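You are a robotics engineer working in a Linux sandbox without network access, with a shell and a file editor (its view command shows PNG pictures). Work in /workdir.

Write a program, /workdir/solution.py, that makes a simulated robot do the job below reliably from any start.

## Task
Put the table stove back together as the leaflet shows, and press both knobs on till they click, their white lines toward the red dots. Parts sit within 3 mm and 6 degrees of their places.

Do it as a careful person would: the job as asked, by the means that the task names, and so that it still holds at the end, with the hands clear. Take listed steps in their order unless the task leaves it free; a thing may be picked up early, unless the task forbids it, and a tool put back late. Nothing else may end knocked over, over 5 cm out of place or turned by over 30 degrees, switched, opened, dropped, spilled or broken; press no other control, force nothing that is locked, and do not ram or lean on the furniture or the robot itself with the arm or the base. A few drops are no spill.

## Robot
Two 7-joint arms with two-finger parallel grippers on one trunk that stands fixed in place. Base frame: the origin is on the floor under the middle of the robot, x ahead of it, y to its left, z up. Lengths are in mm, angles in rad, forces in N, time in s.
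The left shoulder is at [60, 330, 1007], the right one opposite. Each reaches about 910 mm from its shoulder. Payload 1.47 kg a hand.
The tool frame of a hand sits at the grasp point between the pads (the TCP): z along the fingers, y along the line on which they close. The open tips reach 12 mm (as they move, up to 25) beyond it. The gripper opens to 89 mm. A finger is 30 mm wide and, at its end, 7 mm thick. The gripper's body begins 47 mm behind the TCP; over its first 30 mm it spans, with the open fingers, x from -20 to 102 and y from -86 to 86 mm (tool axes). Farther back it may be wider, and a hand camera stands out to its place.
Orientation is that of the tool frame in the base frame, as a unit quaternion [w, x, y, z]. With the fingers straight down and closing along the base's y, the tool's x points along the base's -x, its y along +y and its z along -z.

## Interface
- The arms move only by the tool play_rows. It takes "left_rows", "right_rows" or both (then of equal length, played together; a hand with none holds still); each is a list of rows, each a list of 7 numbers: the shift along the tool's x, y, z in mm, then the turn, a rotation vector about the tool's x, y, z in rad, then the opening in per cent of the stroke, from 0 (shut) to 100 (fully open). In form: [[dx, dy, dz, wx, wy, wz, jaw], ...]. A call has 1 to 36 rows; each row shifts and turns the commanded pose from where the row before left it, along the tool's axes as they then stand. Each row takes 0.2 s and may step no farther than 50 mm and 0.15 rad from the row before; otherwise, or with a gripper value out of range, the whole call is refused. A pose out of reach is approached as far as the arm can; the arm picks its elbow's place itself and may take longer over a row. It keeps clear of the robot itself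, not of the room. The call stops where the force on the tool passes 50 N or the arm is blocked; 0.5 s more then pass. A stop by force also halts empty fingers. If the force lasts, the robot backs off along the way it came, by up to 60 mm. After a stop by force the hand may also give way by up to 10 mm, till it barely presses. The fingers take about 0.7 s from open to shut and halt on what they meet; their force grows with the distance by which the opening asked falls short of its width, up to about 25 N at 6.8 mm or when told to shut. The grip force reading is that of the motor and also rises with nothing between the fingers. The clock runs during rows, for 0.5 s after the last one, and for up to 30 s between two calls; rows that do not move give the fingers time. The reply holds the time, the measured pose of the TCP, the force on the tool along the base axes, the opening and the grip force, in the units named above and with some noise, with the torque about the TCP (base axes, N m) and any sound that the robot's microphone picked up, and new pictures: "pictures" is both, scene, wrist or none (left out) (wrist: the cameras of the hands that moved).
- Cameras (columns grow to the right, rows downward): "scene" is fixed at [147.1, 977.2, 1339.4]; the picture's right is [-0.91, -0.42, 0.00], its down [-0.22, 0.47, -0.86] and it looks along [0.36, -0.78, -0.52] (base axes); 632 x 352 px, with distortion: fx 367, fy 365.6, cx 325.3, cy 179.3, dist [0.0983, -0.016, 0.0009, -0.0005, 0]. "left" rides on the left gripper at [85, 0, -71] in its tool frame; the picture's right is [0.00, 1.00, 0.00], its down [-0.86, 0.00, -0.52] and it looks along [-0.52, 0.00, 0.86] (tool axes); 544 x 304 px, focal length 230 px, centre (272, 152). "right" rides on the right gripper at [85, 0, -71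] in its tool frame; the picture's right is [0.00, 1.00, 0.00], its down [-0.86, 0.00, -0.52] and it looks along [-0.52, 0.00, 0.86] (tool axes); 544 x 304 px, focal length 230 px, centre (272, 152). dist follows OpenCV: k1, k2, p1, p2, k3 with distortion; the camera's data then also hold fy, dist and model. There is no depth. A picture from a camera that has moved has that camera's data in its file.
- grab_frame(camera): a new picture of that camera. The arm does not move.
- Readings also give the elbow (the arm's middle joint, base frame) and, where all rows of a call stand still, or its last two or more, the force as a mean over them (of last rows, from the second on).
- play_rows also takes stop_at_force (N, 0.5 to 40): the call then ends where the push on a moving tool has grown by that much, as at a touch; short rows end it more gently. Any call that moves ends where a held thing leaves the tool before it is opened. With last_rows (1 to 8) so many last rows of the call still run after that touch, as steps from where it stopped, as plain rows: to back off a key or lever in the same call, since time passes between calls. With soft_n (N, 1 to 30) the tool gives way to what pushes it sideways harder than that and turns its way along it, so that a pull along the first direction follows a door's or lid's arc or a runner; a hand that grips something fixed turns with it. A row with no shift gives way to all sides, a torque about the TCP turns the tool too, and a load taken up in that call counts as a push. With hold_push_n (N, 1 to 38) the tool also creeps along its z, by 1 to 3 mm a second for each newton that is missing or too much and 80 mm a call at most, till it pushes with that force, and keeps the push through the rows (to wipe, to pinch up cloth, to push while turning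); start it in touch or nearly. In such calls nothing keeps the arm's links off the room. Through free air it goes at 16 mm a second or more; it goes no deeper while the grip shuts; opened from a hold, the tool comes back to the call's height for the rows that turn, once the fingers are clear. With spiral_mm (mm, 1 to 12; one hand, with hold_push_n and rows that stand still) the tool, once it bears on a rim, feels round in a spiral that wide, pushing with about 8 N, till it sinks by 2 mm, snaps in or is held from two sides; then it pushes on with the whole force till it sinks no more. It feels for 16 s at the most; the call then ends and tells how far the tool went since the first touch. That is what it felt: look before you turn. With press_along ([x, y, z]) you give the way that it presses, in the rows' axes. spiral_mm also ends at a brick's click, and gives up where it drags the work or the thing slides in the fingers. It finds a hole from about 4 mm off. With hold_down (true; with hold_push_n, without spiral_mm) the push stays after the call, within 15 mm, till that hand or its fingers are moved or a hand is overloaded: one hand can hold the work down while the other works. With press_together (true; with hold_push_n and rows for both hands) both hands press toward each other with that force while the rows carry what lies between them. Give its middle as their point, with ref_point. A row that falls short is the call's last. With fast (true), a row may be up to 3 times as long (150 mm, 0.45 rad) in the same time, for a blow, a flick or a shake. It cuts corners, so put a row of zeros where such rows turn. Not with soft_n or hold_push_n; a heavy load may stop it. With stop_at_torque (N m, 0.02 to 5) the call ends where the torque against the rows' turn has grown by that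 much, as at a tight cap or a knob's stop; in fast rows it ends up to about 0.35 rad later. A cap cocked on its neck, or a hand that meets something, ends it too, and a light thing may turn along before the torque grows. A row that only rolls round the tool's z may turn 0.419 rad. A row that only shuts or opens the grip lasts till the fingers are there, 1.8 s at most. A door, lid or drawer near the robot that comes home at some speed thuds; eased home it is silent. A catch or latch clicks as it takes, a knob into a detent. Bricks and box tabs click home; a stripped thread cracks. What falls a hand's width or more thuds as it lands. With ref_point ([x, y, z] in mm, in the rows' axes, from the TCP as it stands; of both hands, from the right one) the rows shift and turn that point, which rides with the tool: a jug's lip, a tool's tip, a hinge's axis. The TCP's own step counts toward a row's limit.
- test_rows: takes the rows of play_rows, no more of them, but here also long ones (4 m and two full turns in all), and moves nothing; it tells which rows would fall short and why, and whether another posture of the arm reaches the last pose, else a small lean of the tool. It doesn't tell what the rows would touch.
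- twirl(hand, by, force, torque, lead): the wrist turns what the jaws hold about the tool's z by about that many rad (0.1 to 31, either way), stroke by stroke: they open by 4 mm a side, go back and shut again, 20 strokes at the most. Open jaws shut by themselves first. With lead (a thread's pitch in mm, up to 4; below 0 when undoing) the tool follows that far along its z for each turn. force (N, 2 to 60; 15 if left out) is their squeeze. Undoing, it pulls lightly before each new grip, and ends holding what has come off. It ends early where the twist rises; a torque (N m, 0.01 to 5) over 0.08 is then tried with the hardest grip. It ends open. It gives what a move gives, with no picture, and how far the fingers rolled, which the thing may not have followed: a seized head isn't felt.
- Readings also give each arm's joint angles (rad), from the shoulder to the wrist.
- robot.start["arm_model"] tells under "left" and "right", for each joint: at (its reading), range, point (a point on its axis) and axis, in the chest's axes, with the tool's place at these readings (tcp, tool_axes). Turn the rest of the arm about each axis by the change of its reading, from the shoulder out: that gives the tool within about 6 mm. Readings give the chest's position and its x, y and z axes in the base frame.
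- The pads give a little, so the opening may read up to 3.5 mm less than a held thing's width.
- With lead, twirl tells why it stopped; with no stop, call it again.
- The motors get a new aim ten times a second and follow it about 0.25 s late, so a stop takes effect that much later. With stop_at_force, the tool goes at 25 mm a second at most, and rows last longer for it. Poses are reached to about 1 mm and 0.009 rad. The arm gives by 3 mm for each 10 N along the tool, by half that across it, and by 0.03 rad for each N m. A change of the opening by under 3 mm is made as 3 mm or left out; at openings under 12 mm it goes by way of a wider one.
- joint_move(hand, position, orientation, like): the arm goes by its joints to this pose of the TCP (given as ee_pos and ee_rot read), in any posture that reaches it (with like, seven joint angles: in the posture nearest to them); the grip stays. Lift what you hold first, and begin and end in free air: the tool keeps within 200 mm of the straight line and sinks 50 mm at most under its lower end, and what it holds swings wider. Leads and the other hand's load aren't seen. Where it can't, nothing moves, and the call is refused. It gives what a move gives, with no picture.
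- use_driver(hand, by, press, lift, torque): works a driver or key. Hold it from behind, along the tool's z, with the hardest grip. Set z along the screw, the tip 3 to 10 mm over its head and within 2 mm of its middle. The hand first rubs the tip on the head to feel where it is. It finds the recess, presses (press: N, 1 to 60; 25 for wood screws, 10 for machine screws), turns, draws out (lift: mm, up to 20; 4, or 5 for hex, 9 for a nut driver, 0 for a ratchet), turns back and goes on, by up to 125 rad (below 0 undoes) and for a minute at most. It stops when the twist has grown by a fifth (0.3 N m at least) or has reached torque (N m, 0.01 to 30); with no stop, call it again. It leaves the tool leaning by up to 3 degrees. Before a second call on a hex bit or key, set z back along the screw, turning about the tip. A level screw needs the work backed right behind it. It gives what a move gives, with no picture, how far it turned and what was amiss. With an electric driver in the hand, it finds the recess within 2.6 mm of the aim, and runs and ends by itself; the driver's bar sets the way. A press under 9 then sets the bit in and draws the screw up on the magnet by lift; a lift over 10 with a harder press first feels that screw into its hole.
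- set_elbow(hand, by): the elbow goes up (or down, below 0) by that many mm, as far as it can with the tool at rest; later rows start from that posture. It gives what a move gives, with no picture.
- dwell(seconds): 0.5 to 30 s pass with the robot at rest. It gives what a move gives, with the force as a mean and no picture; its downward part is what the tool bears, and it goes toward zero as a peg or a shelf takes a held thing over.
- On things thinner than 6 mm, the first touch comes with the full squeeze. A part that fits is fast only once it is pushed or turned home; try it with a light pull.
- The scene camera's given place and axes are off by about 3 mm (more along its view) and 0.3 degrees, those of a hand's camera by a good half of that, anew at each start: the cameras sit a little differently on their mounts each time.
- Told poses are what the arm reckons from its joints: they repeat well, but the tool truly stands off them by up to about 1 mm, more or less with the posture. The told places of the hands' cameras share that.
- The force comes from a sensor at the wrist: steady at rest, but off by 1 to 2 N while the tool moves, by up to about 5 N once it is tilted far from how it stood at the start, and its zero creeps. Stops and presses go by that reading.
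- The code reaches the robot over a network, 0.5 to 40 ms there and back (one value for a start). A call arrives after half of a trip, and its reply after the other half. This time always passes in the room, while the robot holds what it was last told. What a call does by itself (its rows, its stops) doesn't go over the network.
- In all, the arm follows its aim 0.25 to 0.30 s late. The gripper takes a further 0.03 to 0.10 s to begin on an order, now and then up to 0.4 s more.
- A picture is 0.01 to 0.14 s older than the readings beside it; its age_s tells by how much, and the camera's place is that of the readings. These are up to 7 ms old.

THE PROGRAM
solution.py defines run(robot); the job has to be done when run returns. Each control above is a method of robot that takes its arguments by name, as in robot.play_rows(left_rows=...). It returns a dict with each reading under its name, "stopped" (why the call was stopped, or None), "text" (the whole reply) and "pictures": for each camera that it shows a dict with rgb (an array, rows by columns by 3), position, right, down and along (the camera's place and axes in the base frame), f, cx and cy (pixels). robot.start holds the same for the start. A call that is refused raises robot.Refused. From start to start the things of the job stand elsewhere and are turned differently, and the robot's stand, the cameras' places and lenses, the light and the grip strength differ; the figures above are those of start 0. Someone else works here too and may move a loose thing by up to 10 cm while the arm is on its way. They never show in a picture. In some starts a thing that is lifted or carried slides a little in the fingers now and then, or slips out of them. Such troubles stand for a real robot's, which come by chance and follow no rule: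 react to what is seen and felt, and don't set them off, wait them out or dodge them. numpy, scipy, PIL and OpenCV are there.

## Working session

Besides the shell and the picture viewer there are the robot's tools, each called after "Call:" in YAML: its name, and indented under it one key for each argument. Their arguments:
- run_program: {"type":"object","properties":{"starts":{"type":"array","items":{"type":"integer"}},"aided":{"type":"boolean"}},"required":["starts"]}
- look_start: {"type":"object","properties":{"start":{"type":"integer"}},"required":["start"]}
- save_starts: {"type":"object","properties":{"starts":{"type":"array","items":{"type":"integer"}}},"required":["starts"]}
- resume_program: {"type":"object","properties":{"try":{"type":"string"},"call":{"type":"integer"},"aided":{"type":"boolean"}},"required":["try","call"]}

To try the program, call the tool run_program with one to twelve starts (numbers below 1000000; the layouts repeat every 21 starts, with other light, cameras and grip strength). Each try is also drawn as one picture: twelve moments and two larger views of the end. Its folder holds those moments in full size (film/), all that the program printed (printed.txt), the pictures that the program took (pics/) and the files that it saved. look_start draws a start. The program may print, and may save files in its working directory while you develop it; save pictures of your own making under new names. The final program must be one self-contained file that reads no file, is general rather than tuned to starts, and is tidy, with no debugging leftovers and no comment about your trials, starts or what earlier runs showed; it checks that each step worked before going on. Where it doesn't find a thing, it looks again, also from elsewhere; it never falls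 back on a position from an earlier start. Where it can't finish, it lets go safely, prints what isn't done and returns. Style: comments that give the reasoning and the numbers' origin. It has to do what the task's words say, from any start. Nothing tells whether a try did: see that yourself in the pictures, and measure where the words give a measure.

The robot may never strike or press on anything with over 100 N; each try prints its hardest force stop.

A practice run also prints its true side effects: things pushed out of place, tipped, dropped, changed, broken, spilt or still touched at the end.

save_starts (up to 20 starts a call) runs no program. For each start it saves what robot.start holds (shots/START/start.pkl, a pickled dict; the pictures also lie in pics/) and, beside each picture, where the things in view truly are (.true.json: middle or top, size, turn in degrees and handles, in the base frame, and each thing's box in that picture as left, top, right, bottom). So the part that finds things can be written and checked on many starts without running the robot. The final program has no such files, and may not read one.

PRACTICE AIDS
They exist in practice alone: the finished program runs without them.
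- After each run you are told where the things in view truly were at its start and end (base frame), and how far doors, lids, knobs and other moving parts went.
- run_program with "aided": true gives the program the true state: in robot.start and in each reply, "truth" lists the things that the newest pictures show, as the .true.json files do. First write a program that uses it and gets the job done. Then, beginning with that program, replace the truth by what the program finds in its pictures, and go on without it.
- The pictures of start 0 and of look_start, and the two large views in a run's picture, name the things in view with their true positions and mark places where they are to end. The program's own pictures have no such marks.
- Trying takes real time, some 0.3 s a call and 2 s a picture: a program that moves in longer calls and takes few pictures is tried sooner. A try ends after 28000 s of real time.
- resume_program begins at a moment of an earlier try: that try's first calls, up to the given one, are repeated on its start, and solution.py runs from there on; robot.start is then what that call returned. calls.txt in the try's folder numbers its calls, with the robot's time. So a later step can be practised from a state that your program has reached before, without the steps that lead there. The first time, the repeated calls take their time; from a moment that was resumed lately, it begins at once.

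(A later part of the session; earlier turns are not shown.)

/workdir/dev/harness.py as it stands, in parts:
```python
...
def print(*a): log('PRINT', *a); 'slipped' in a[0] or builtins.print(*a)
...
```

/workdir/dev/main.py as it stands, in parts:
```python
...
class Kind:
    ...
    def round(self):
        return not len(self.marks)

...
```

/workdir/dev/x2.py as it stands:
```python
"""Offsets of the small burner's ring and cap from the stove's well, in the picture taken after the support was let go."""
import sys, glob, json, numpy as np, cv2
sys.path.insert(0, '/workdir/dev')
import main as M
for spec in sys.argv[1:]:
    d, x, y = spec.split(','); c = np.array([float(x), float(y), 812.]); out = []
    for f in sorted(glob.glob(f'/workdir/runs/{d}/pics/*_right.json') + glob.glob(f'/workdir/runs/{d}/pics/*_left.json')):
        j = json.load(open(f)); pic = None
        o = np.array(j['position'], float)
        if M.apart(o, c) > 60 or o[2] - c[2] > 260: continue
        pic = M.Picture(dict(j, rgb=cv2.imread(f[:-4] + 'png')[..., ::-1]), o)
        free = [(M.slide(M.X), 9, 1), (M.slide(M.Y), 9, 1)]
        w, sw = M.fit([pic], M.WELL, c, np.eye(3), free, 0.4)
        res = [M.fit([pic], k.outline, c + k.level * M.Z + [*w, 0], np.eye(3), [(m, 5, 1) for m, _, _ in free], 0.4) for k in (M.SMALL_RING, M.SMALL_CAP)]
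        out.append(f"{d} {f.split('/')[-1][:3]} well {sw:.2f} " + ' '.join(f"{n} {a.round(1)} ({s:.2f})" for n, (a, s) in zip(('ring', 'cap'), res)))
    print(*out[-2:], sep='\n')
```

Call:
run_program:
  starts: [112,113,114,115,116,117,118,119,120,121,122,123]
  aided: false

```text
start 112: the program ran to its end; ended at 501 s after 231 calls; force stops 0; side effects: none; picture: runs/034_start112/film.png
truly, at the start (base frame, mm): drip dish middle [508.0, 383.0, 746.0], turned -16.0 degrees; large burner cup middle [512.0, 169.0, 752.0], turned 1.0 degrees; large burner ring middle [506.0, 92.0, 748.0], turned -87.0 degrees; large burner cap middle [517.0, -116.0, 748.0], turned -87.0 degrees; pan support middle [734.0, 396.0, 769.0], turned 158.0 degrees; drip dish middle [616.0, -369.0, 746.0], turned -170.0 degrees; small burner cup middle [488.0, -50.0, 752.0], turned 108.0 degrees; small burner ring middle [521.0, -207.0, 748.0], turned -88.0 degrees; small burner cap middle [482.0, 12.0, 748.0], turned -97.0 degrees; pan support middle [820.0, -369.0, 769.0], turned -119.0 degrees; stove knob middle [485.0, 246.0, 752.0], turned 133.0 degrees; stove knob middle [492.0, -294.0, 752.0], turned 2.0 degrees; table stove middle [701.0, 0.0, 783.0], turned -90.0 degrees
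truly, at the end (base frame, mm): drip dish middle [713.0, 127.0, 818.0], turned -30.0 degrees; large burner cup middle [712.0, 128.0, 826.0], turned 24.0 degrees; large burner ring middle [713.0, 128.0, 840.0], turned -69.0 degrees; large burner cap middle [712.0, 128.0, 849.0], turned -72.0 degrees; pan support middle [713.0, 128.0, 841.0], turned 90.0 degrees; drip dish middle [712.0, -127.0, 818.0], turned -155.0 degrees; small burner cup middle [712.0, -128.0, 826.0], turned 61.0 degrees; small burner ring middle [713.0, -127.0, 840.0], turned -103.0 degrees; small burner cap middle [712.0, -127.0, 849.0], turned -127.0 degrees; pan support middle [712.0, -128.0, 841.0], turned -90.0 degrees; stove knob middle [610.0, 36.0, 826.0], turned -91.0 degrees; stove knob middle [610.0, -36.0, 826.0], turned -90.0 degrees
The large burner cup on the left: it slipped out of the fingers.
The stove is together, and both knobs have clicked.

start 113: the program ran to its end; ended at 449 s after 204 calls; force stops 0; side effects: none; picture: runs/034_start113/film.png
truly, at the start (base frame, mm): drip dish middle [567.0, 354.0, 746.0], turned -2.0 degrees; large burner cup middle [443.0, 132.0, 752.0], turned -82.0 degrees; large burner ring middle [464.0, 48.0, 748.0], turned -168.0 degrees; large burner cap middle [470.0, -161.0, 748.0], turned 33.0 degrees; pan support middle [829.0, 348.0, 769.0], turned -90.0 degrees; drip dish middle [489.0, -489.0, 746.0], turned -12.0 degrees; small burner cup middle [451.0, -94.0, 752.0], turned -92.0 degrees; small burner ring middle [478.0, -247.0, 748.0], turned -92.0 degrees; small burner cap middle [432.0, -28.0, 748.0], turned -22.0 degrees; pan support middle [686.0, -491.0, 769.0], turned 74.0 degrees; stove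 knob middle [459.0, 284.0, 752.0], turned -58.0 degrees; stove knob middle [433.0, -356.0, 752.0], turned 108.0 degrees; table stove middle [651.0, -50.0, 783.0], turned -90.0 degrees
truly, at the end (base frame, mm): drip dish middle [662.0, 77.0, 818.0], turned -33.0 degrees; large burner cup middle [661.0, 78.0, 826.0], turned -82.0 degrees; large burner ring middle [661.0, 78.0, 840.0], turned -168.0 degrees; large burner cap middle [661.0, 77.0, 849.0], turned 168.0 degrees; pan support middle [663.0, 77.0, 841.0], turned -180.0 degrees; drip dish middle [662.0, -178.0, 818.0], turned 19.0 degrees; pan support middle [662.0, -178.0, 841.0], turned 90.0 degrees; stove knob middle [560.0, -14.0, 826.0], turned -90.0 degrees; stove knob middle [560.0, -86.0, 826.0], turned -90.0 degrees
The stove is together, and both knobs have clicked.

start 114: the program ran to its end; ended at 518 s after 248 calls; force stops 0; side effects: none; picture: runs/034_start114/film.png
truly, at the start (base frame, mm): drip dish middle [460.0, 424.0, 746.0], turned -82.0 degrees; large burner cup middle [594.0, 399.0, 752.0], turned 143.0 degrees; large burner ring middle [441.0, 84.0, 748.0], turned -78.0 degrees; large burner cap middle [444.0, -217.0, 748.0], turned -107.0 degrees; pan support middle [808.0, 295.0, 769.0], turned -91.0 degrees; drip dish middle [507.0, -531.0, 746.0], turned -10.0 degrees; small burner cup middle [416.0, -94.0, 752.0], turned -94.0 degrees; small burner ring middle [561.0, -354.0, 748.0], turned 89.0 degrees; small burner cap middle [435.0, 9.0, 748.0], turned -90.0 degrees; pan support middle [748.0, -469.0, 769.0], turned -40.0 degrees; stove knob middle [499.0, 285.0, 752.0], turned -136.0 degrees; stove knob middle [466.0, -307.0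, 752.0], turned -77.0 degrees; table stove middle [651.0, -50.0, 783.0], turned -90.0 degrees
truly, at the end (base frame, mm): drip dish middle [662.0, 77.0, 818.0], turned -132.0 degrees; large burner cup middle [663.0, 77.0, 826.0], turned 113.0 degrees; large burner ring middle [663.0, 77.0, 840.0], turned -76.0 degrees; large burner cap middle [663.0, 77.0, 849.0], turned -76.0 degrees; pan support middle [662.0, 77.0, 841.0], turned -90.0 degrees; drip dish middle [662.0, -177.0, 818.0], turned 30.0 degrees; small burner cup middle [662.0, -178.0, 826.0], turned -109.0 degrees; small burner ring middle [662.0, -177.0, 840.0], turned 149.0 degrees; small burner cap middle [662.0, -177.0, 849.0], turned -120.0 degrees; pan support middle [661.0, -178.0, 841.0], turned 0.0 degrees; stove knob middle [560.0, -14.0, 826.0], turned -90.0 degrees; stove knob middle [560.0, -86.0, 826.0], turned -90.0 degrees
The pan support on the right: it slipped out of the fingers.
The stove is together, and both knobs have clicked.

start 115: the program ran to its end; ended at 457 s after 212 calls; force stops 0; side effects: none; picture: runs/034_start115/film.png
truly, at the start (base frame, mm): drip dish middle [540.0, 313.0, 746.0], turned -51.0 degrees; large burner cup middle [465.0, 91.0, 752.0], turned -92.0 degrees; large burner ring middle [467.0, -47.0, 748.0], turned -87.0 degrees; large burner cap middle [456.0, -291.0, 748.0], turned -87.0 degrees; pan support middle [771.0, 286.0, 769.0], turned 68.0 degrees; drip dish middle [510.0, -642.0, 746.0], turned -69.0 degrees; small burner cup middle [440.0, -199.0, 752.0], turned 24.0 degrees; small burner ring middle [445.0, -370.0, 748.0], turned -99.0 degrees; small burner cap middle [444.0, -119.0, 748.0],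 turned 114.0 degrees; pan support middle [720.0, -586.0, 769.0], turned -7.0 degrees; stove knob middle [681.0, 126.0, 752.0], turned 168.0 degrees; stove knob middle [544.0, -444.0, 752.0], turned -82.0 degrees; table stove middle [651.0, -150.0, 783.0], turned -90.0 degrees
truly, at the end (base frame, mm): drip dish middle [662.0, -22.0, 818.0], turned -80.0 degrees; large burner cup middle [662.0, -22.0, 826.0], turned -75.0 degrees; large burner ring middle [661.0, -22.0, 840.0], turned 138.0 degrees; large burner cap middle [662.0, -22.0, 849.0], turned 134.0 degrees; pan support middle [663.0, -21.0, 841.0], turned 0.0 degrees; drip dish middle [662.0, -278.0, 818.0], turned -39.0 degrees; small burner cup middle [663.0, -278.0, 826.0], turned 9.0 degrees; small burner ring middle [663.0, -278.0, 840.0], turned -100.0 degrees; small burner cap middle [663.0, -278.0, 849.0], turned 83.0 degrees; pan support middle [662.0, -278.0, 841.0], turned 90.0 degrees; stove knob middle [560.0, -114.0, 826.0], turned -90.0 degrees; stove knob middle [560.0, -186.0, 826.0], turned -90.0 degrees
The stove is together, and both knobs have clicked.

start 116: the program ran to its end; ended at 468 s after 216 calls; force stops 0; side effects: none; picture: runs/034_start116/film.png
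truly, at the start (base frame, mm): drip dish middle [565.0, 316.0, 746.0], turned 107.0 degrees; large burner cup middle [457.0, 135.0, 752.0], turned -90.0 degrees; large burner ring middle [453.0, 52.0, 748.0], turned -103.0 degrees; large burner cap middle [455.0, -393.0, 748.0], turned -141.0 degrees; pan support middle [839.0, 379.0, 769.0], turned 124.0 degrees; drip dish middle [476.0, -540.0, 746.0], turned -93.0 degrees; small burner cup middle [465.0, -98.0, 752.0], turned -41.0 degrees; small burner ring middle [422.0, -264.0, 748.0], turned 148.0 degrees; small burner cap middle [481.0, -34.0, 748.0], turned 1.0 degrees; pan support middle [651.0, -468.0, 769.0], turned 95.0 degrees; stove knob middle [421.0, 266.0, 752.0], turned -150.0 degrees; stove knob middle [577.0, -324.0, 752.0], turned 23.0 degrees; table stove middle [651.0, -50.0, 783.0], turned -90.0 degrees
truly, at the end (base frame, mm): drip dish middle [663.0, 77.0, 818.0], turned 77.0 degrees; large burner cup middle [663.0, 78.0, 826.0], turned -75.0 degrees; large burner ring middle [663.0, 77.0, 840.0], turned -103.0 degrees; large burner cap middle [663.0, 78.0, 849.0], turned -96.0 degrees; pan support middle [663.0, 77.0, 841.0], turned 90.0 degrees; drip dish middle [663.0, -177.0, 818.0], turned -49.0 degrees; small burner cup middle [662.0, -178.0, 826.0], turned -57.0 degrees; small burner ring middle [662.0, -178.0, 840.0], turned 149.0 degrees; small burner cap middle [663.0, -177.0, 849.0], turned -164.0 degrees; pan support middle [663.0, -178.0, 841.0], turned 180.0 degrees; stove knob middle [560.0, -14.0, 826.0], turned -90.0 degrees; stove knob middle [560.0, -86.0, 826.0], turned -90.0 degrees
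The stove is together, and both knobs have clicked.

start 117: the program ran to its end; ended at 942 s after 370 calls; force stops 0; side effects: none; picture: runs/034_start117/film.png
truly, at the start (base frame, mm): drip dish middle [588.0, 303.0, 746.0], turned -56.0 degrees; large burner cup middle [503.0, 62.0, 752.0], turned -86.0 degrees; large burner ring middle [510.0, -25.0, 748.0], turned 163.0 degrees; large burner cap middle [490.0, -232.0, 748.0], turned -90.0 degrees; pan support middle [811.0, 260.0, 769.0], turned -82.0 degrees; drip dish middle [513.0, -587.0, 746.0], turned 39.0 degrees; small burner cup middle [512.0, -141.0, 752.0], turned 108.0 degrees; small burner ring middle [495.0, -302.0, 748.0], turned -94.0 degrees; small burner cap middle [618.0, -430.0, 748.0], turned -126.0 degrees; pan support middle [733.0, -584.0, 769.0], turned 49.0 degrees; stove knob middle [486.0, 139.0, 752.0], turned -168.0 degrees; stove knob middle [520.0, -373.0, 752.0], turned -84.0 degrees
truly, at the end (base frame, mm): drip dish middle [713.0, 27.0, 818.0], turned -86.0 degrees; large burner cup middle [712.0, 27.0, 826.0], turned -86.0 degrees; large burner ring middle [712.0, 27.0, 840.0], turned 163.0 degrees; large burner cap middle [712.0, 27.0, 849.0], turned -22.0 degrees; pan support middle [712.0, 28.0, 841.0], turned -90.0 degrees; drip dish middle [713.0, -227.0, 818.0], turned 85.0 degrees; small burner cup middle [712.0, -228.0, 826.0], turned 91.0 degrees; small burner ring middle [713.0, -228.0, 840.0], turned -172.0 degrees; small burner cap middle [713.0, -227.0, 849.0], turned -96.0 degrees; pan support middle [714.0, -228.0, 841.0], turned 90.0 degrees; stove knob middle [610.0, -64.0, 826.0], turned -90.0 degrees; stove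 knob middle [610.0, -136.0, 826.0], turned -90.0 degrees
The small burner ring on the right: it slipped out of the fingers.
The small burner ring on the right: it slipped out of the fingers.
The small burner ring on the right: it slipped out of the fingers.
The large burner cap on the left: it slipped out of the fingers.
The large burner cap on the left: it slipped out of the fingers.
The stove is together, and both knobs have clicked.

start 118: the program ran to its end; ended at 441 s after 207 calls; force stops 0; side effects: none; picture: runs/034_start118/film.png
truly, at the start (base frame, mm): drip dish middle [487.0, 465.0, 746.0], turned 51.0 degrees; large burner cup middle [443.0, 139.0, 752.0], turned 120.0 degrees; large burner ring middle [458.0, 45.0, 748.0], turned -97.0 degrees; large burner cap middle [458.0, -178.0, 748.0], turned -76.0 degrees; pan support middle [707.0, 363.0, 769.0], turned -58.0 degrees; drip dish middle [487.0, -485.0, 746.0], turned 165.0 degrees; small burner cup middle [462.0, -105.0, 752.0], turned 170.0 degrees; small burner ring middle [471.0, -336.0, 748.0], turned -105.0 degrees; small burner cap middle [473.0, -23.0, 748.0], turned 177.0 degrees; pan support middle [680.0, -439.0, 769.0], turned -166.0 degrees; stove knob middle [460.0, 263.0, 752.0], turned -129.0 degrees; stove knob middle [436.0, -267.0, 752.0], turned -77.0 degrees; table stove middle [651.0, -50.0, 783.0], turned -90.0 degrees
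truly, at the end (base frame, mm): drip dish middle [662.0, 77.0, 818.0], turned 10.0 degrees; large burner cup middle [663.0, 78.0, 826.0], turned 120.0 degrees; large burner ring middle [663.0, 77.0, 840.0], turned -97.0 degrees; large burner cap middle [662.0, 76.0, 849.0], turned -76.0 degrees; pan support middle [662.0, 77.0, 841.0], turned -90.0 degrees; drip dish middle [663.0, -177.0, 818.0], turned -165.0 degrees; small burner cup middle [662.0, -178.0, 826.0], turned 154.0 degrees; small burner ring middle [663.0, -178.0, 840.0], turned -90.0 degrees; small burner cap middle [663.0, -178.0, 849.0], turned 27.0 degrees; pan support middle [662.0, -177.0, 841.0], turned -90.0 degrees; stove knob middle [560.0, -14.0, 826.0], turned -90.0 degrees; stove knob middle [560.0, -86.0, 826.0], turned -90.0 degrees
The stove is together, and both knobs have clicked.

start 119: the program ran to its end; ended at 493 s after 217 calls; force stops 0; side effects: none; picture: runs/034_start119/film.png
truly, at the start (base frame, mm): drip dish middle [576.0, 460.0, 746.0], turned 152.0 degrees; large burner cup middle [468.0, 154.0, 752.0], turned -92.0 degrees; large burner ring middle [511.0, 65.0, 748.0], turned -74.0 degrees; large burner cap middle [523.0, -111.0, 748.0], turned -104.0 degrees; pan support middle [829.0, 381.0, 769.0], turned 51.0 degrees; drip dish middle [534.0, -407.0, 746.0], turned -82.0 degrees; small burner cup middle [488.0, -12.0, 752.0], turned -100.0 degrees; small burner ring middle [520.0, -186.0, 748.0], turned -81.0 degrees; small burner cap middle [532.0, 165.0, 748.0], turned 163.0 degrees; pan support middle [724.0, -441.0, 769.0], turned -9.0 degrees; stove knob middle [529.0, 238.0, 752.0], turned 155.0 degrees; stove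 knob middle [498.0, -294.0, 752.0], turned 73.0 degrees; table stove middle [701.0, 0.0, 783.0], turned -90.0 degrees
truly, at the end (base frame, mm): drip dish middle [713.0, 127.0, 818.0], turned 122.0 degrees; large burner cup middle [712.0, 128.0, 826.0], turned -82.0 degrees; large burner ring middle [713.0, 127.0, 840.0], turned -59.0 degrees; large burner cap middle [713.0, 127.0, 849.0], turned 61.0 degrees; pan support middle [712.0, 127.0, 841.0], turned 0.0 degrees; drip dish middle [712.0, -128.0, 818.0], turned -57.0 degrees; small burner cup middle [712.0, -128.0, 826.0], turned -116.0 degrees; small burner ring middle [713.0, -128.0, 840.0], turned -36.0 degrees; small burner cap middle [713.0, -128.0, 849.0], turned 133.0 degrees; pan support middle [712.0, -128.0, 841.0], turned 90.0 degrees; stove knob middle [610.0, 36.0, 826.0], turned -91.0 degrees; stove knob middle [610.0, -36.0, 826.0], turned -90.0 degrees
The stove is together, and both knobs have clicked.

start 120: the program ran to its end; ended at 3933 s after 1311 calls; force stops 0; side effects: stove cap large on the floor; picture: runs/034_start120/film.png
truly, at the start (base frame, mm): drip dish middle [526.0, 496.0, 746.0], turned -145.0 degrees; large burner cup middle [472.0, 240.0, 752.0], turned -91.0 degrees; large burner ring middle [453.0, 156.0, 748.0], turned -83.0 degrees; large burner cap middle [451.0, -75.0, 748.0], turned -70.0 degrees; pan support middle [770.0, 481.0, 769.0], turned -94.0 degrees; drip dish middle [477.0, -351.0, 746.0], turned 92.0 degrees; small burner cup middle [427.0, 0.0, 752.0], turned -95.0 degrees; small burner ring middle [431.0, -153.0, 748.0], turned -90.0 degrees; small burner cap middle [445.0, 333.0, 748.0], turned 65.0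 degrees; pan support middle [716.0, -378.0, 769.0], turned 14.0 degrees; stove knob middle [580.0, 346.0, 752.0], turned 50.0 degrees; stove knob middle [436.0, -221.0, 752.0], turned -59.0 degrees; table stove middle [652.0, 50.0, 783.0], turned -90.0 degrees
truly, at the end (base frame, mm): drip dish middle [662.0, 178.0, 818.0], turned 171.0 degrees; large burner cup middle [662.0, 178.0, 826.0], turned 59.0 degrees; large burner ring middle [662.0, 178.0, 840.0], turned -68.0 degrees; large burner cap middle [265.0, -201.0, 8.0], turned 50.0 degrees; pan support middle [770.0, 481.0, 769.0], turned -94.0 degrees; drip dish middle [662.0, -77.0, 818.0], turned 122.0 degrees; small burner cup middle [663.0, -78.0, 826.0], turned -110.0 degrees; small burner ring middle [663.0, -78.0, 840.0], turned -106.0 degrees; small burner cap middle [427.0, 297.0, 756.0], turned 147.0 degrees; pan support middle [716.0, -378.0, 769.0], turned 14.0 degrees; stove knob middle [581.0, 344.0, 752.0], turned 49.0 degrees; stove knob middle [436.0, -221.0, 752.0], turned -59.0 degrees
The drip dish on the left: it slipped out of the fingers.
The large burner cap on the left: it slipped out of the fingers.
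Stopped: the large burner cap on the left could not be put in place. Not done: large burner cap on the left, small burner cap on the right, pan support on the left, pan support on the right, knob on the left, knob on the right

start 121: the program ran to its end; ended at 452 s after 206 calls; force stops 0; side effects: none; picture: runs/034_start121/film.png
truly, at the start (base frame, mm): drip dish middle [557.0, 435.0, 746.0], turned -155.0 degrees; large burner cup middle [518.0, 247.0, 752.0], turned -99.0 degrees; large burner ring middle [491.0, 152.0, 748.0], turned -96.0 degrees; large burner cap middle [527.0, -82.0, 748.0], turned -79.0 degrees; pan support middle [833.0, 509.0, 769.0], turned -135.0 degrees; drip dish middle [548.0, -362.0, 746.0], turned -85.0 degrees; small burner cup middle [501.0, 17.0, 752.0], turned -98.0 degrees; small burner ring middle [485.0, -186.0, 748.0], turned -58.0 degrees; small burner cap middle [485.0, 84.0, 748.0], turned 8.0 degrees; pan support middle [744.0, -410.0, 769.0], turned -78.0 degrees; stove knob middle [691.0, 352.0, 752.0], turned -135.0 degrees; stove knob middle [584.0, -233.0, 752.0], turned -63.0 degrees; table stove middle [702.0, 50.0, 783.0], turned -90.0 degrees
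truly, at the end (base frame, mm): drip dish middle [712.0, 177.0, 818.0], turned 176.0 degrees; large burner cup middle [712.0, 178.0, 826.0], turned 51.0 degrees; large burner ring middle [712.0, 178.0, 840.0], turned -66.0 degrees; large burner cap middle [712.0, 178.0, 849.0], turned 86.0 degrees; pan support middle [713.0, 177.0, 841.0], turned 180.0 degrees; drip dish middle [712.0, -77.0, 818.0], turned -70.0 degrees; small burner cup middle [712.0, -78.0, 826.0], turned -127.0 degrees; small burner ring middle [712.0, -78.0, 840.0], turned -59.0 degrees; small burner cap middle [712.0, -78.0, 849.0], turned -21.0 degrees; pan support middle [712.0, -78.0, 841.0], turned 0.0 degrees; stove knob middle [610.0, 86.0, 826.0], turned -90.0 degrees; stove knob middle [610.0, 14.0, 826.0], turned -91.0 degrees
The stove is together, and both knobs have clicked.

start 122: the program ran to its end; ended at 461 s after 213 calls; force stops 0; side effects: none; picture: runs/034_start122/film.png
truly, at the start (base frame, mm): drip dish middle [530.0, 374.0, 746.0], turned -158.0 degrees; large burner cup middle [432.0, 177.0, 752.0], turned -85.0 degrees; large burner ring middle [467.0, 102.0, 748.0], turned 179.0 degrees; large burner cap middle [439.0, -347.0, 748.0], turned 0.0 degrees; pan support middle [781.0, 419.0, 769.0], turned -148.0 degrees; drip dish middle [572.0, -455.0, 746.0], turned -111.0 degrees; small burner cup middle [472.0, -39.0, 752.0], turned 3.0 degrees; small burner ring middle [437.0, -123.0, 748.0], turned -91.0 degrees; small burner cap middle [422.0, 32.0, 748.0], turned -4.0 degrees; pan support middle [829.0, -345.0, 769.0], turned 0.0 degrees; stove knob middle [426.0, 248.0, 752.0], turned 177.0 degrees; stove knob middle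 [531.0, -301.0, 752.0], turned -96.0 degrees; table stove middle [651.0, 0.0, 783.0], turned -90.0 degrees
truly, at the end (base frame, mm): drip dish middle [662.0, 128.0, 818.0], turned -173.0 degrees; large burner cup middle [662.0, 127.0, 826.0], turned -56.0 degrees; large burner ring middle [663.0, 127.0, 840.0], turned -165.0 degrees; large burner cap middle [663.0, 128.0, 849.0], turned 31.0 degrees; pan support middle [662.0, 128.0, 841.0], turned -179.0 degrees; drip dish middle [662.0, -127.0, 818.0], turned -81.0 degrees; small burner cup middle [662.0, -127.0, 826.0], turned -147.0 degrees; small burner ring middle [662.0, -127.0, 840.0], turned -106.0 degrees; small burner cap middle [662.0, -127.0, 849.0], turned -33.0 degrees; pan support middle [663.0, -127.0, 841.0], turned 90.0 degrees; stove knob middle [560.0, 36.0, 826.0], turned -90.0 degrees; stove knob middle [560.0, -36.0, 826.0], turned -89.0 degrees
The stove is together, and both knobs have clicked.

start 123: the program ran to its end; ended at 463 s after 209 calls; force stops 0; side effects: none; picture: runs/034_start123/film.png
truly, at the start (base frame, mm): drip dish middle [550.0, 385.0, 746.0], turned 36.0 degrees; large burner cup middle [502.0, 156.0, 752.0], turned 168.0 degrees; large burner ring middle [499.0, 67.0, 748.0], turned 178.0 degrees; large burner cap middle [527.0, -203.0, 748.0], turned 172.0 degrees; pan support middle [779.0, 379.0, 769.0], turned 7.0 degrees; drip dish middle [589.0, -541.0, 746.0], turned -89.0 degrees; small burner cup middle [516.0, -96.0, 752.0], turned 130.0 degrees; small burner ring middle [477.0, -293.0, 748.0], turned -176.0 degrees; small burner cap middle [499.0, -1.0, 748.0], turned 48.0 degrees; pan support middle [777.0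, -398.0, 769.0], turned -180.0 degrees; stove knob middle [594.0, 245.0, 752.0], turned -54.0 degrees; stove knob middle [551.0, -416.0, 752.0], turned 53.0 degrees; table stove middle [701.0, -50.0, 783.0], turned -90.0 degrees
truly, at the end (base frame, mm): drip dish middle [712.0, 78.0, 818.0], turned 21.0 degrees; large burner cup middle [712.0, 78.0, 826.0], turned 168.0 degrees; large burner ring middle [712.0, 78.0, 840.0], turned -151.0 degrees; large burner cap middle [713.0, 77.0, 849.0], turned 172.0 degrees; pan support middle [712.0, 78.0, 841.0], turned 0.0 degrees; drip dish middle [712.0, -177.0, 818.0], turned -59.0 degrees; small burner cup middle [712.0, -178.0, 826.0], turned 116.0 degrees; small burner ring middle [712.0, -178.0, 840.0], turned -161.0 degrees; small burner cap middle [712.0, -178.0, 849.0], turned 32.0 degrees; pan support middle [712.0, -177.0, 841.0], turned -90.0 degrees; stove knob middle [610.0, -14.0, 826.0], turned -91.0 degrees; stove knob middle [610.0, -86.0, 826.0], turned -90.0 degrees
The stove is together, and both knobs have clicked.
```

```bash
cd /workdir; python dev/x2.py 033_start105,662,-128 033_start107,662,-228 033_start103,712,-228 033_start111,662,-228 034_start113,662,-178; echo; sed -n 135,175p runs/034_start120/calls.txt | tr '\n' ';'; ls runs/034_start120/pics | grep png | head -70 | tr '\n' ' '
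```

```text
033_start105 196 well 0.94 ring [-0.4  0.5] (0.43) cap [0.3 1.1] (0.71)
033_start105 201 well 0.86 ring [3.6 3.8] (0.52) cap [0. 1.] (0.88)
033_start107 192 well 0.77 ring [2.8 3.1] (0.52) cap [-0.1  0.1] (0.86)
033_start107 198 well 0.83 ring [4.  4.7] (0.55) cap [1.3 1.6] (0.86)
033_start103 199 well 0.73 ring [0.1 0.7] (0.46) cap [0.9 0.4] (0.91)
033_start103 204 well 0.69 ring [ 0.5 -1.8] (0.50) cap [ 1.1 -1.7] (0.90)
033_start111 292 well 0.54 ring [-0.5 -0.1] (0.45) cap [ 0.  -1.7] (0.93)
033_start111 297 well 0.50 ring [-1.6 -2. ] (0.46) cap [-1.4 -3.7] (0.92)
034_start113 194 well 0.82 ring [2.7 3.4] (0.43) cap [0.9 0.1] (0.65)
034_start113 200 well 0.82 ring [6.  3.7] (0.51) cap [3.7 0.8] (0.79)

135 303.7 s play_rows;136 306.3 s play_rows;137 307.5 s play_rows;138 309.1 s play_rows;139 311.6 s play_rows;140 312.8 s play_rows;141 312.8 s grab_frame;142 314.9 s play_rows;143 314.9 s grab_frame;144 317.2 s play_rows;145 317.2 s grab_frame;146 332.8 s play_rows;147 332.9 s grab_frame;148 335.6 s play_rows;149 335.6 s grab_frame;150 337.7 s play_rows;151 337.8 s grab_frame;152 340.1 s play_rows;153 340.1 s grab_frame;154 358.1 s play_rows;155 359.5 s joint_move;156 363.6 s play_rows;157 364.8 s play_rows;158 364.8 s grab_frame;159 367.2 s play_rows;160 367.2 s grab_frame;161 369.5 s play_rows;162 369.5 s grab_frame;163 384.6 s play_rows;164 384.6 s grab_frame;165 386.6 s play_rows;166 386.6 s grab_frame;167 388.9 s play_rows;168 388.9 s grab_frame;169 405.4 s play_rows;170 409.1 s play_rows;171 409.1 s grab_frame;172 411.9 s play_rows;173 411.9 s grab_frame;174 413.9 s play_rows;175 414.0 s grab_frame;000_left.png 000_right.png 000_scene.png 007_left.png 010_left.png 014_right.png 016_right.png 020_left.png 023_left.png 026_left.png 032_right.png 035_right.png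 038_right.png 042_left.png 045_left.png 054_left.png 057_left.png 059_left.png 062_left.png 064_left.png 069_left.png 075_left.png 078_right.png 081_right.png 086_right.png 091_right.png 095_left.png 097_left.png 1000_left.png 1002_left.png 1004_left.png 1008_right.png 1012_right.png 1014_right.png 1017_left.png 1020_right.png 1022_right.png 1024_right.png 1026_right.png 1028_right.png 102_left.png 1030_right.png 1033_left.png 1037_right.png 1039_right.png 1041_right.png 1043_right.png 1045_right.png 1047_right.png 1049_right.png 1053_left.png 1063_left.png 1065_left.png 1067_left.png 1069_left.png 1074_left.png 1076_left.png 1078_left.png 1083_left.png 1085_left.png 1087_left.png 108_left.png 1093_left.png 1098_left.png 1100_left.png 1102_left.png 1104_left.png 1106_left.png 1108_left.png 1110_left.png 
```

View /workdir/runs/034_start120/film.png

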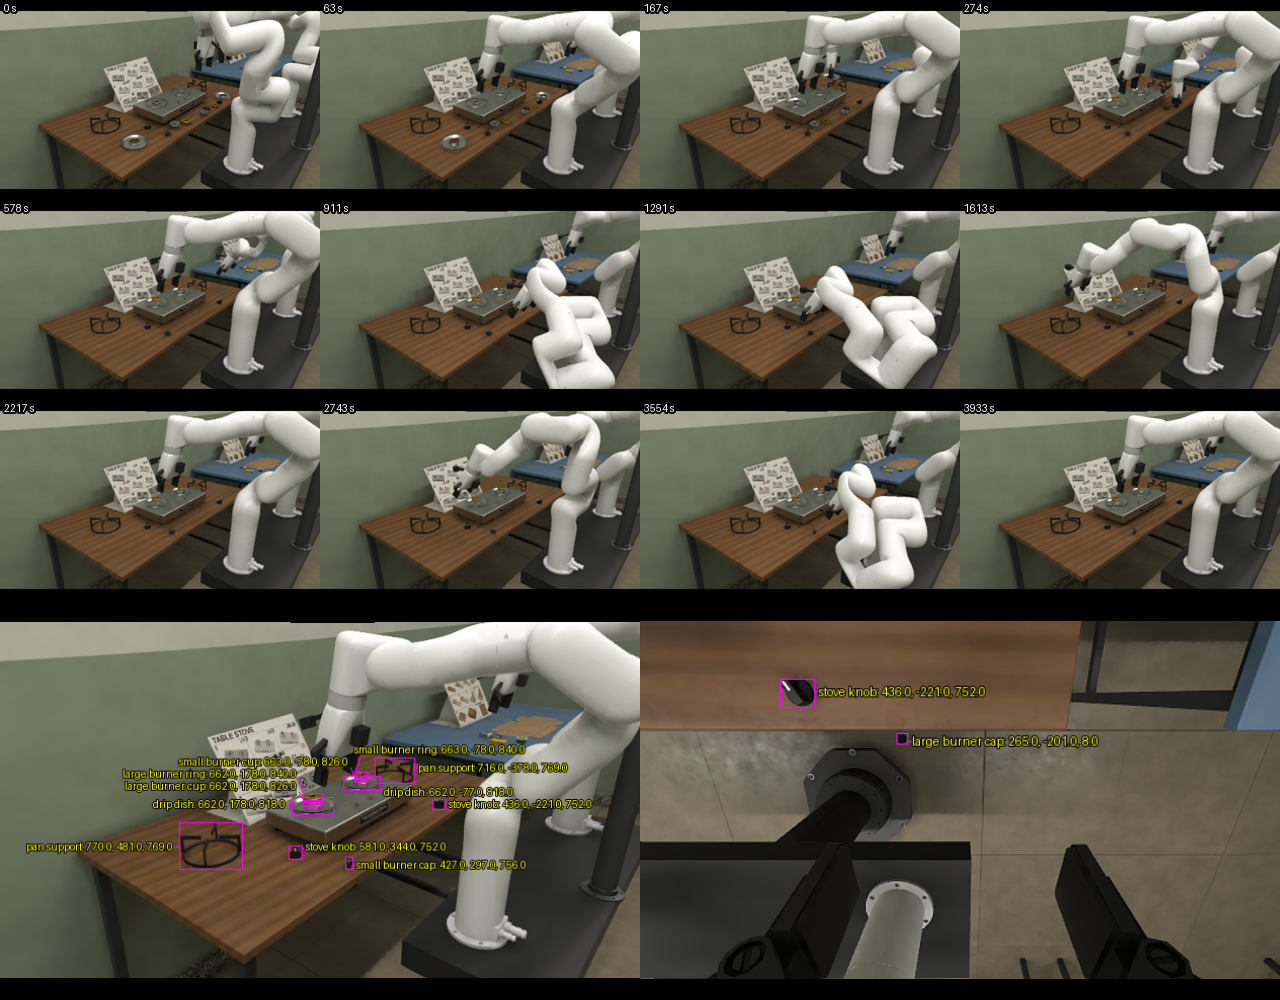

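```bash
cd /workdir; cp solution.py dev/main_033.py; sed -n 125,141p runs/034_start120/calls.txt | tr '\n' ';'; cat > solution.py <<'E'
import numpy as np
def run(robot):
    def show(r):
        print(round(r['time'], 1), r.get('stopped'), r.get('heard'), 'R', r.get('right_ee_pos'), r.get('right_gripper_width'), 'L', r.get('left_ee_pos'), r.get('left_gripper_width'),
              [(t['centre'], t['tilt']) for t in r.get('truth', []) if t['name'] == 'large burner cap'])
    show(robot.start)
    for _ in range(8):
        r = robot.grab_frame(camera='scene'); print(r.get('time'), [(t['centre'], t['tilt']) for t in r.get('truth', []) if t['name'] == 'large burner cap'])
        r = robot.dwell(seconds=0.5); show(r)
E
```

```text
125 284.5 s play_rows;126 285.4 s play_rows;127 287.0 s play_rows;128 287.0 s grab_frame;129 291.6 s play_rows;130 297.4 s play_rows;131 297.4 s grab_frame;132 300.4 s play_rows;133 300.4 s grab_frame;134 302.1 s play_rows;135 303.7 s play_rows;136 306.3 s play_rows;137 307.5 s play_rows;138 309.1 s play_rows;139 311.6 s play_rows;140 312.8 s play_rows;141 312.8 s grab_frame;
```

Call:
resume_program:
  try: "034_start120"
  call: 136
  aided: true

```text
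start 120: the program ran to its end; ended at 315 s after 16 calls; force stops 0; side effects: stove cap large on the floor; picture: runs/035_start120/film.png
truly, at the start (base frame, mm): drip dish middle [526.0, 496.0, 746.0], turned -145.0 degrees; large burner cup middle [472.0, 240.0, 752.0], turned -91.0 degrees; large burner ring middle [453.0, 156.0, 748.0], turned -83.0 degrees; large burner cap middle [451.0, -75.0, 748.0], turned -70.0 degrees; pan support middle [770.0, 481.0, 769.0], turned -94.0 degrees; drip dish middle [477.0, -351.0, 746.0], turned 92.0 degrees; small burner cup middle [427.0, 0.0, 752.0], turned -95.0 degrees; small burner ring middle [431.0, -153.0, 748.0], turned -90.0 degrees; small burner cap middle [445.0, 333.0, 748.0], turned 65.0 degrees; pan support middle [716.0, -378.0, 769.0], turned 14.0 degrees; stove knob middle [580.0, 346.0, 752.0], turned 50.0 degrees; stove knob middle [436.0, -221.0, 752.0], turned -59.0 degrees; table stove middle [652.0, 50.0, 783.0], turned -90.0 degrees
truly, at the end (base frame, mm): drip dish middle [662.0, 178.0, 818.0], turned 171.0 degrees; large burner cup middle [662.0, 178.0, 826.0], turned 59.0 degrees; large burner ring middle [662.0, 178.0, 840.0], turned -68.0 degrees; large burner cap middle [270.0, -207.0, 8.0], turned 44.0 degrees; pan support middle [770.0, 481.0, 769.0], turned -94.0 degrees; drip dish middle [662.0, -77.0, 818.0], turned 122.0 degrees; small burner cup middle [663.0, -78.0, 826.0], turned -110.0 degrees; small burner ring middle [663.0, -78.0, 840.0], turned -106.0 degrees; small burner cap middle [445.0, 333.0, 748.0], turned 65.0 degrees; pan support middle [716.0, -378.0, 769.0], turned 14.0 degrees; stove knob middle [581.0, 344.0, 752.0],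 turned 49.0 degrees; stove knob middle [436.0, -221.0, 752.0], turned -59.0 degrees; table stove middle [652.0, 50.0, 783.0], turned -90.0 degrees; leaflet middle [936.0, 97.0, 873.0], turned -85.0 degrees
306.3 stopped in row 12 (left hand): the held thing left the tool; the commanded pose is now the measured one None R [361.0, -440.5, 1060.8] 58.0 L [525.9, 43.8, 870.3] 0.0 [([421.0, 110.0, 762.0], 97)]
None [([421.0, 110.0, 762.0], 97)]
307.4 None thud, thud R [361.0, -440.5, 1060.8] 58.0 L [525.8, 43.7, 870.4] 0.0 [([193.0, 7.0, 63.0], 137)]
None [([193.0, 7.0, 63.0], 137)]
308.4 None None R [361.0, -440.6, 1060.8] 58.0 L [525.7, 43.7, 870.4] 0.0 [([265.0, -214.0, 15.0], 160)]
None [([265.0, -214.0, 15.0], 160)]
309.4 None None R [361.0, -440.5, 1060.8] 58.0 L [525.7, 43.6, 870.4] 0.0 [([270.0, -207.0, 8.0], 180)]
None [([270.0, -207.0, 8.0], 180)]
310.4 None None R [361.0, -440.6, 1060.8] 58.0 L [525.7, 43.6, 870.4] 0.0 [([270.0, -207.0, 8.0], 180)]
None [([270.0, -207.0, 8.0], 180)]
311.5 None None R [361.0, -440.6, 1060.8] 58.0 L [525.7, 43.6, 870.4] 0.0 [([270.0, -207.0, 8.0], 180)]
None [([270.0, -207.0, 8.0], 180)]
312.5 None None R [361.0, -440.5, 1060.8] 58.0 L [525.7, 43.7, 870.4] 0.0 [([270.0, -207.0, 8.0], 180)]
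None [([270.0, -207.0, 8.0], 180)]
313.5 None None R [361.0, -440.5, 1060.8] 58.0 L [525.7, 43.7, 870.4] 0.0 [([270.0, -207.0, 8.0], 180)]
None [([270.0, -207.0, 8.0], 180)]
314.5 None None R [361.0, -440.6, 1060.8] 58.0 L [525.7, 43.6, 870.4] 0.0 [([270.0, -207.0, 8.0], 180)]
```

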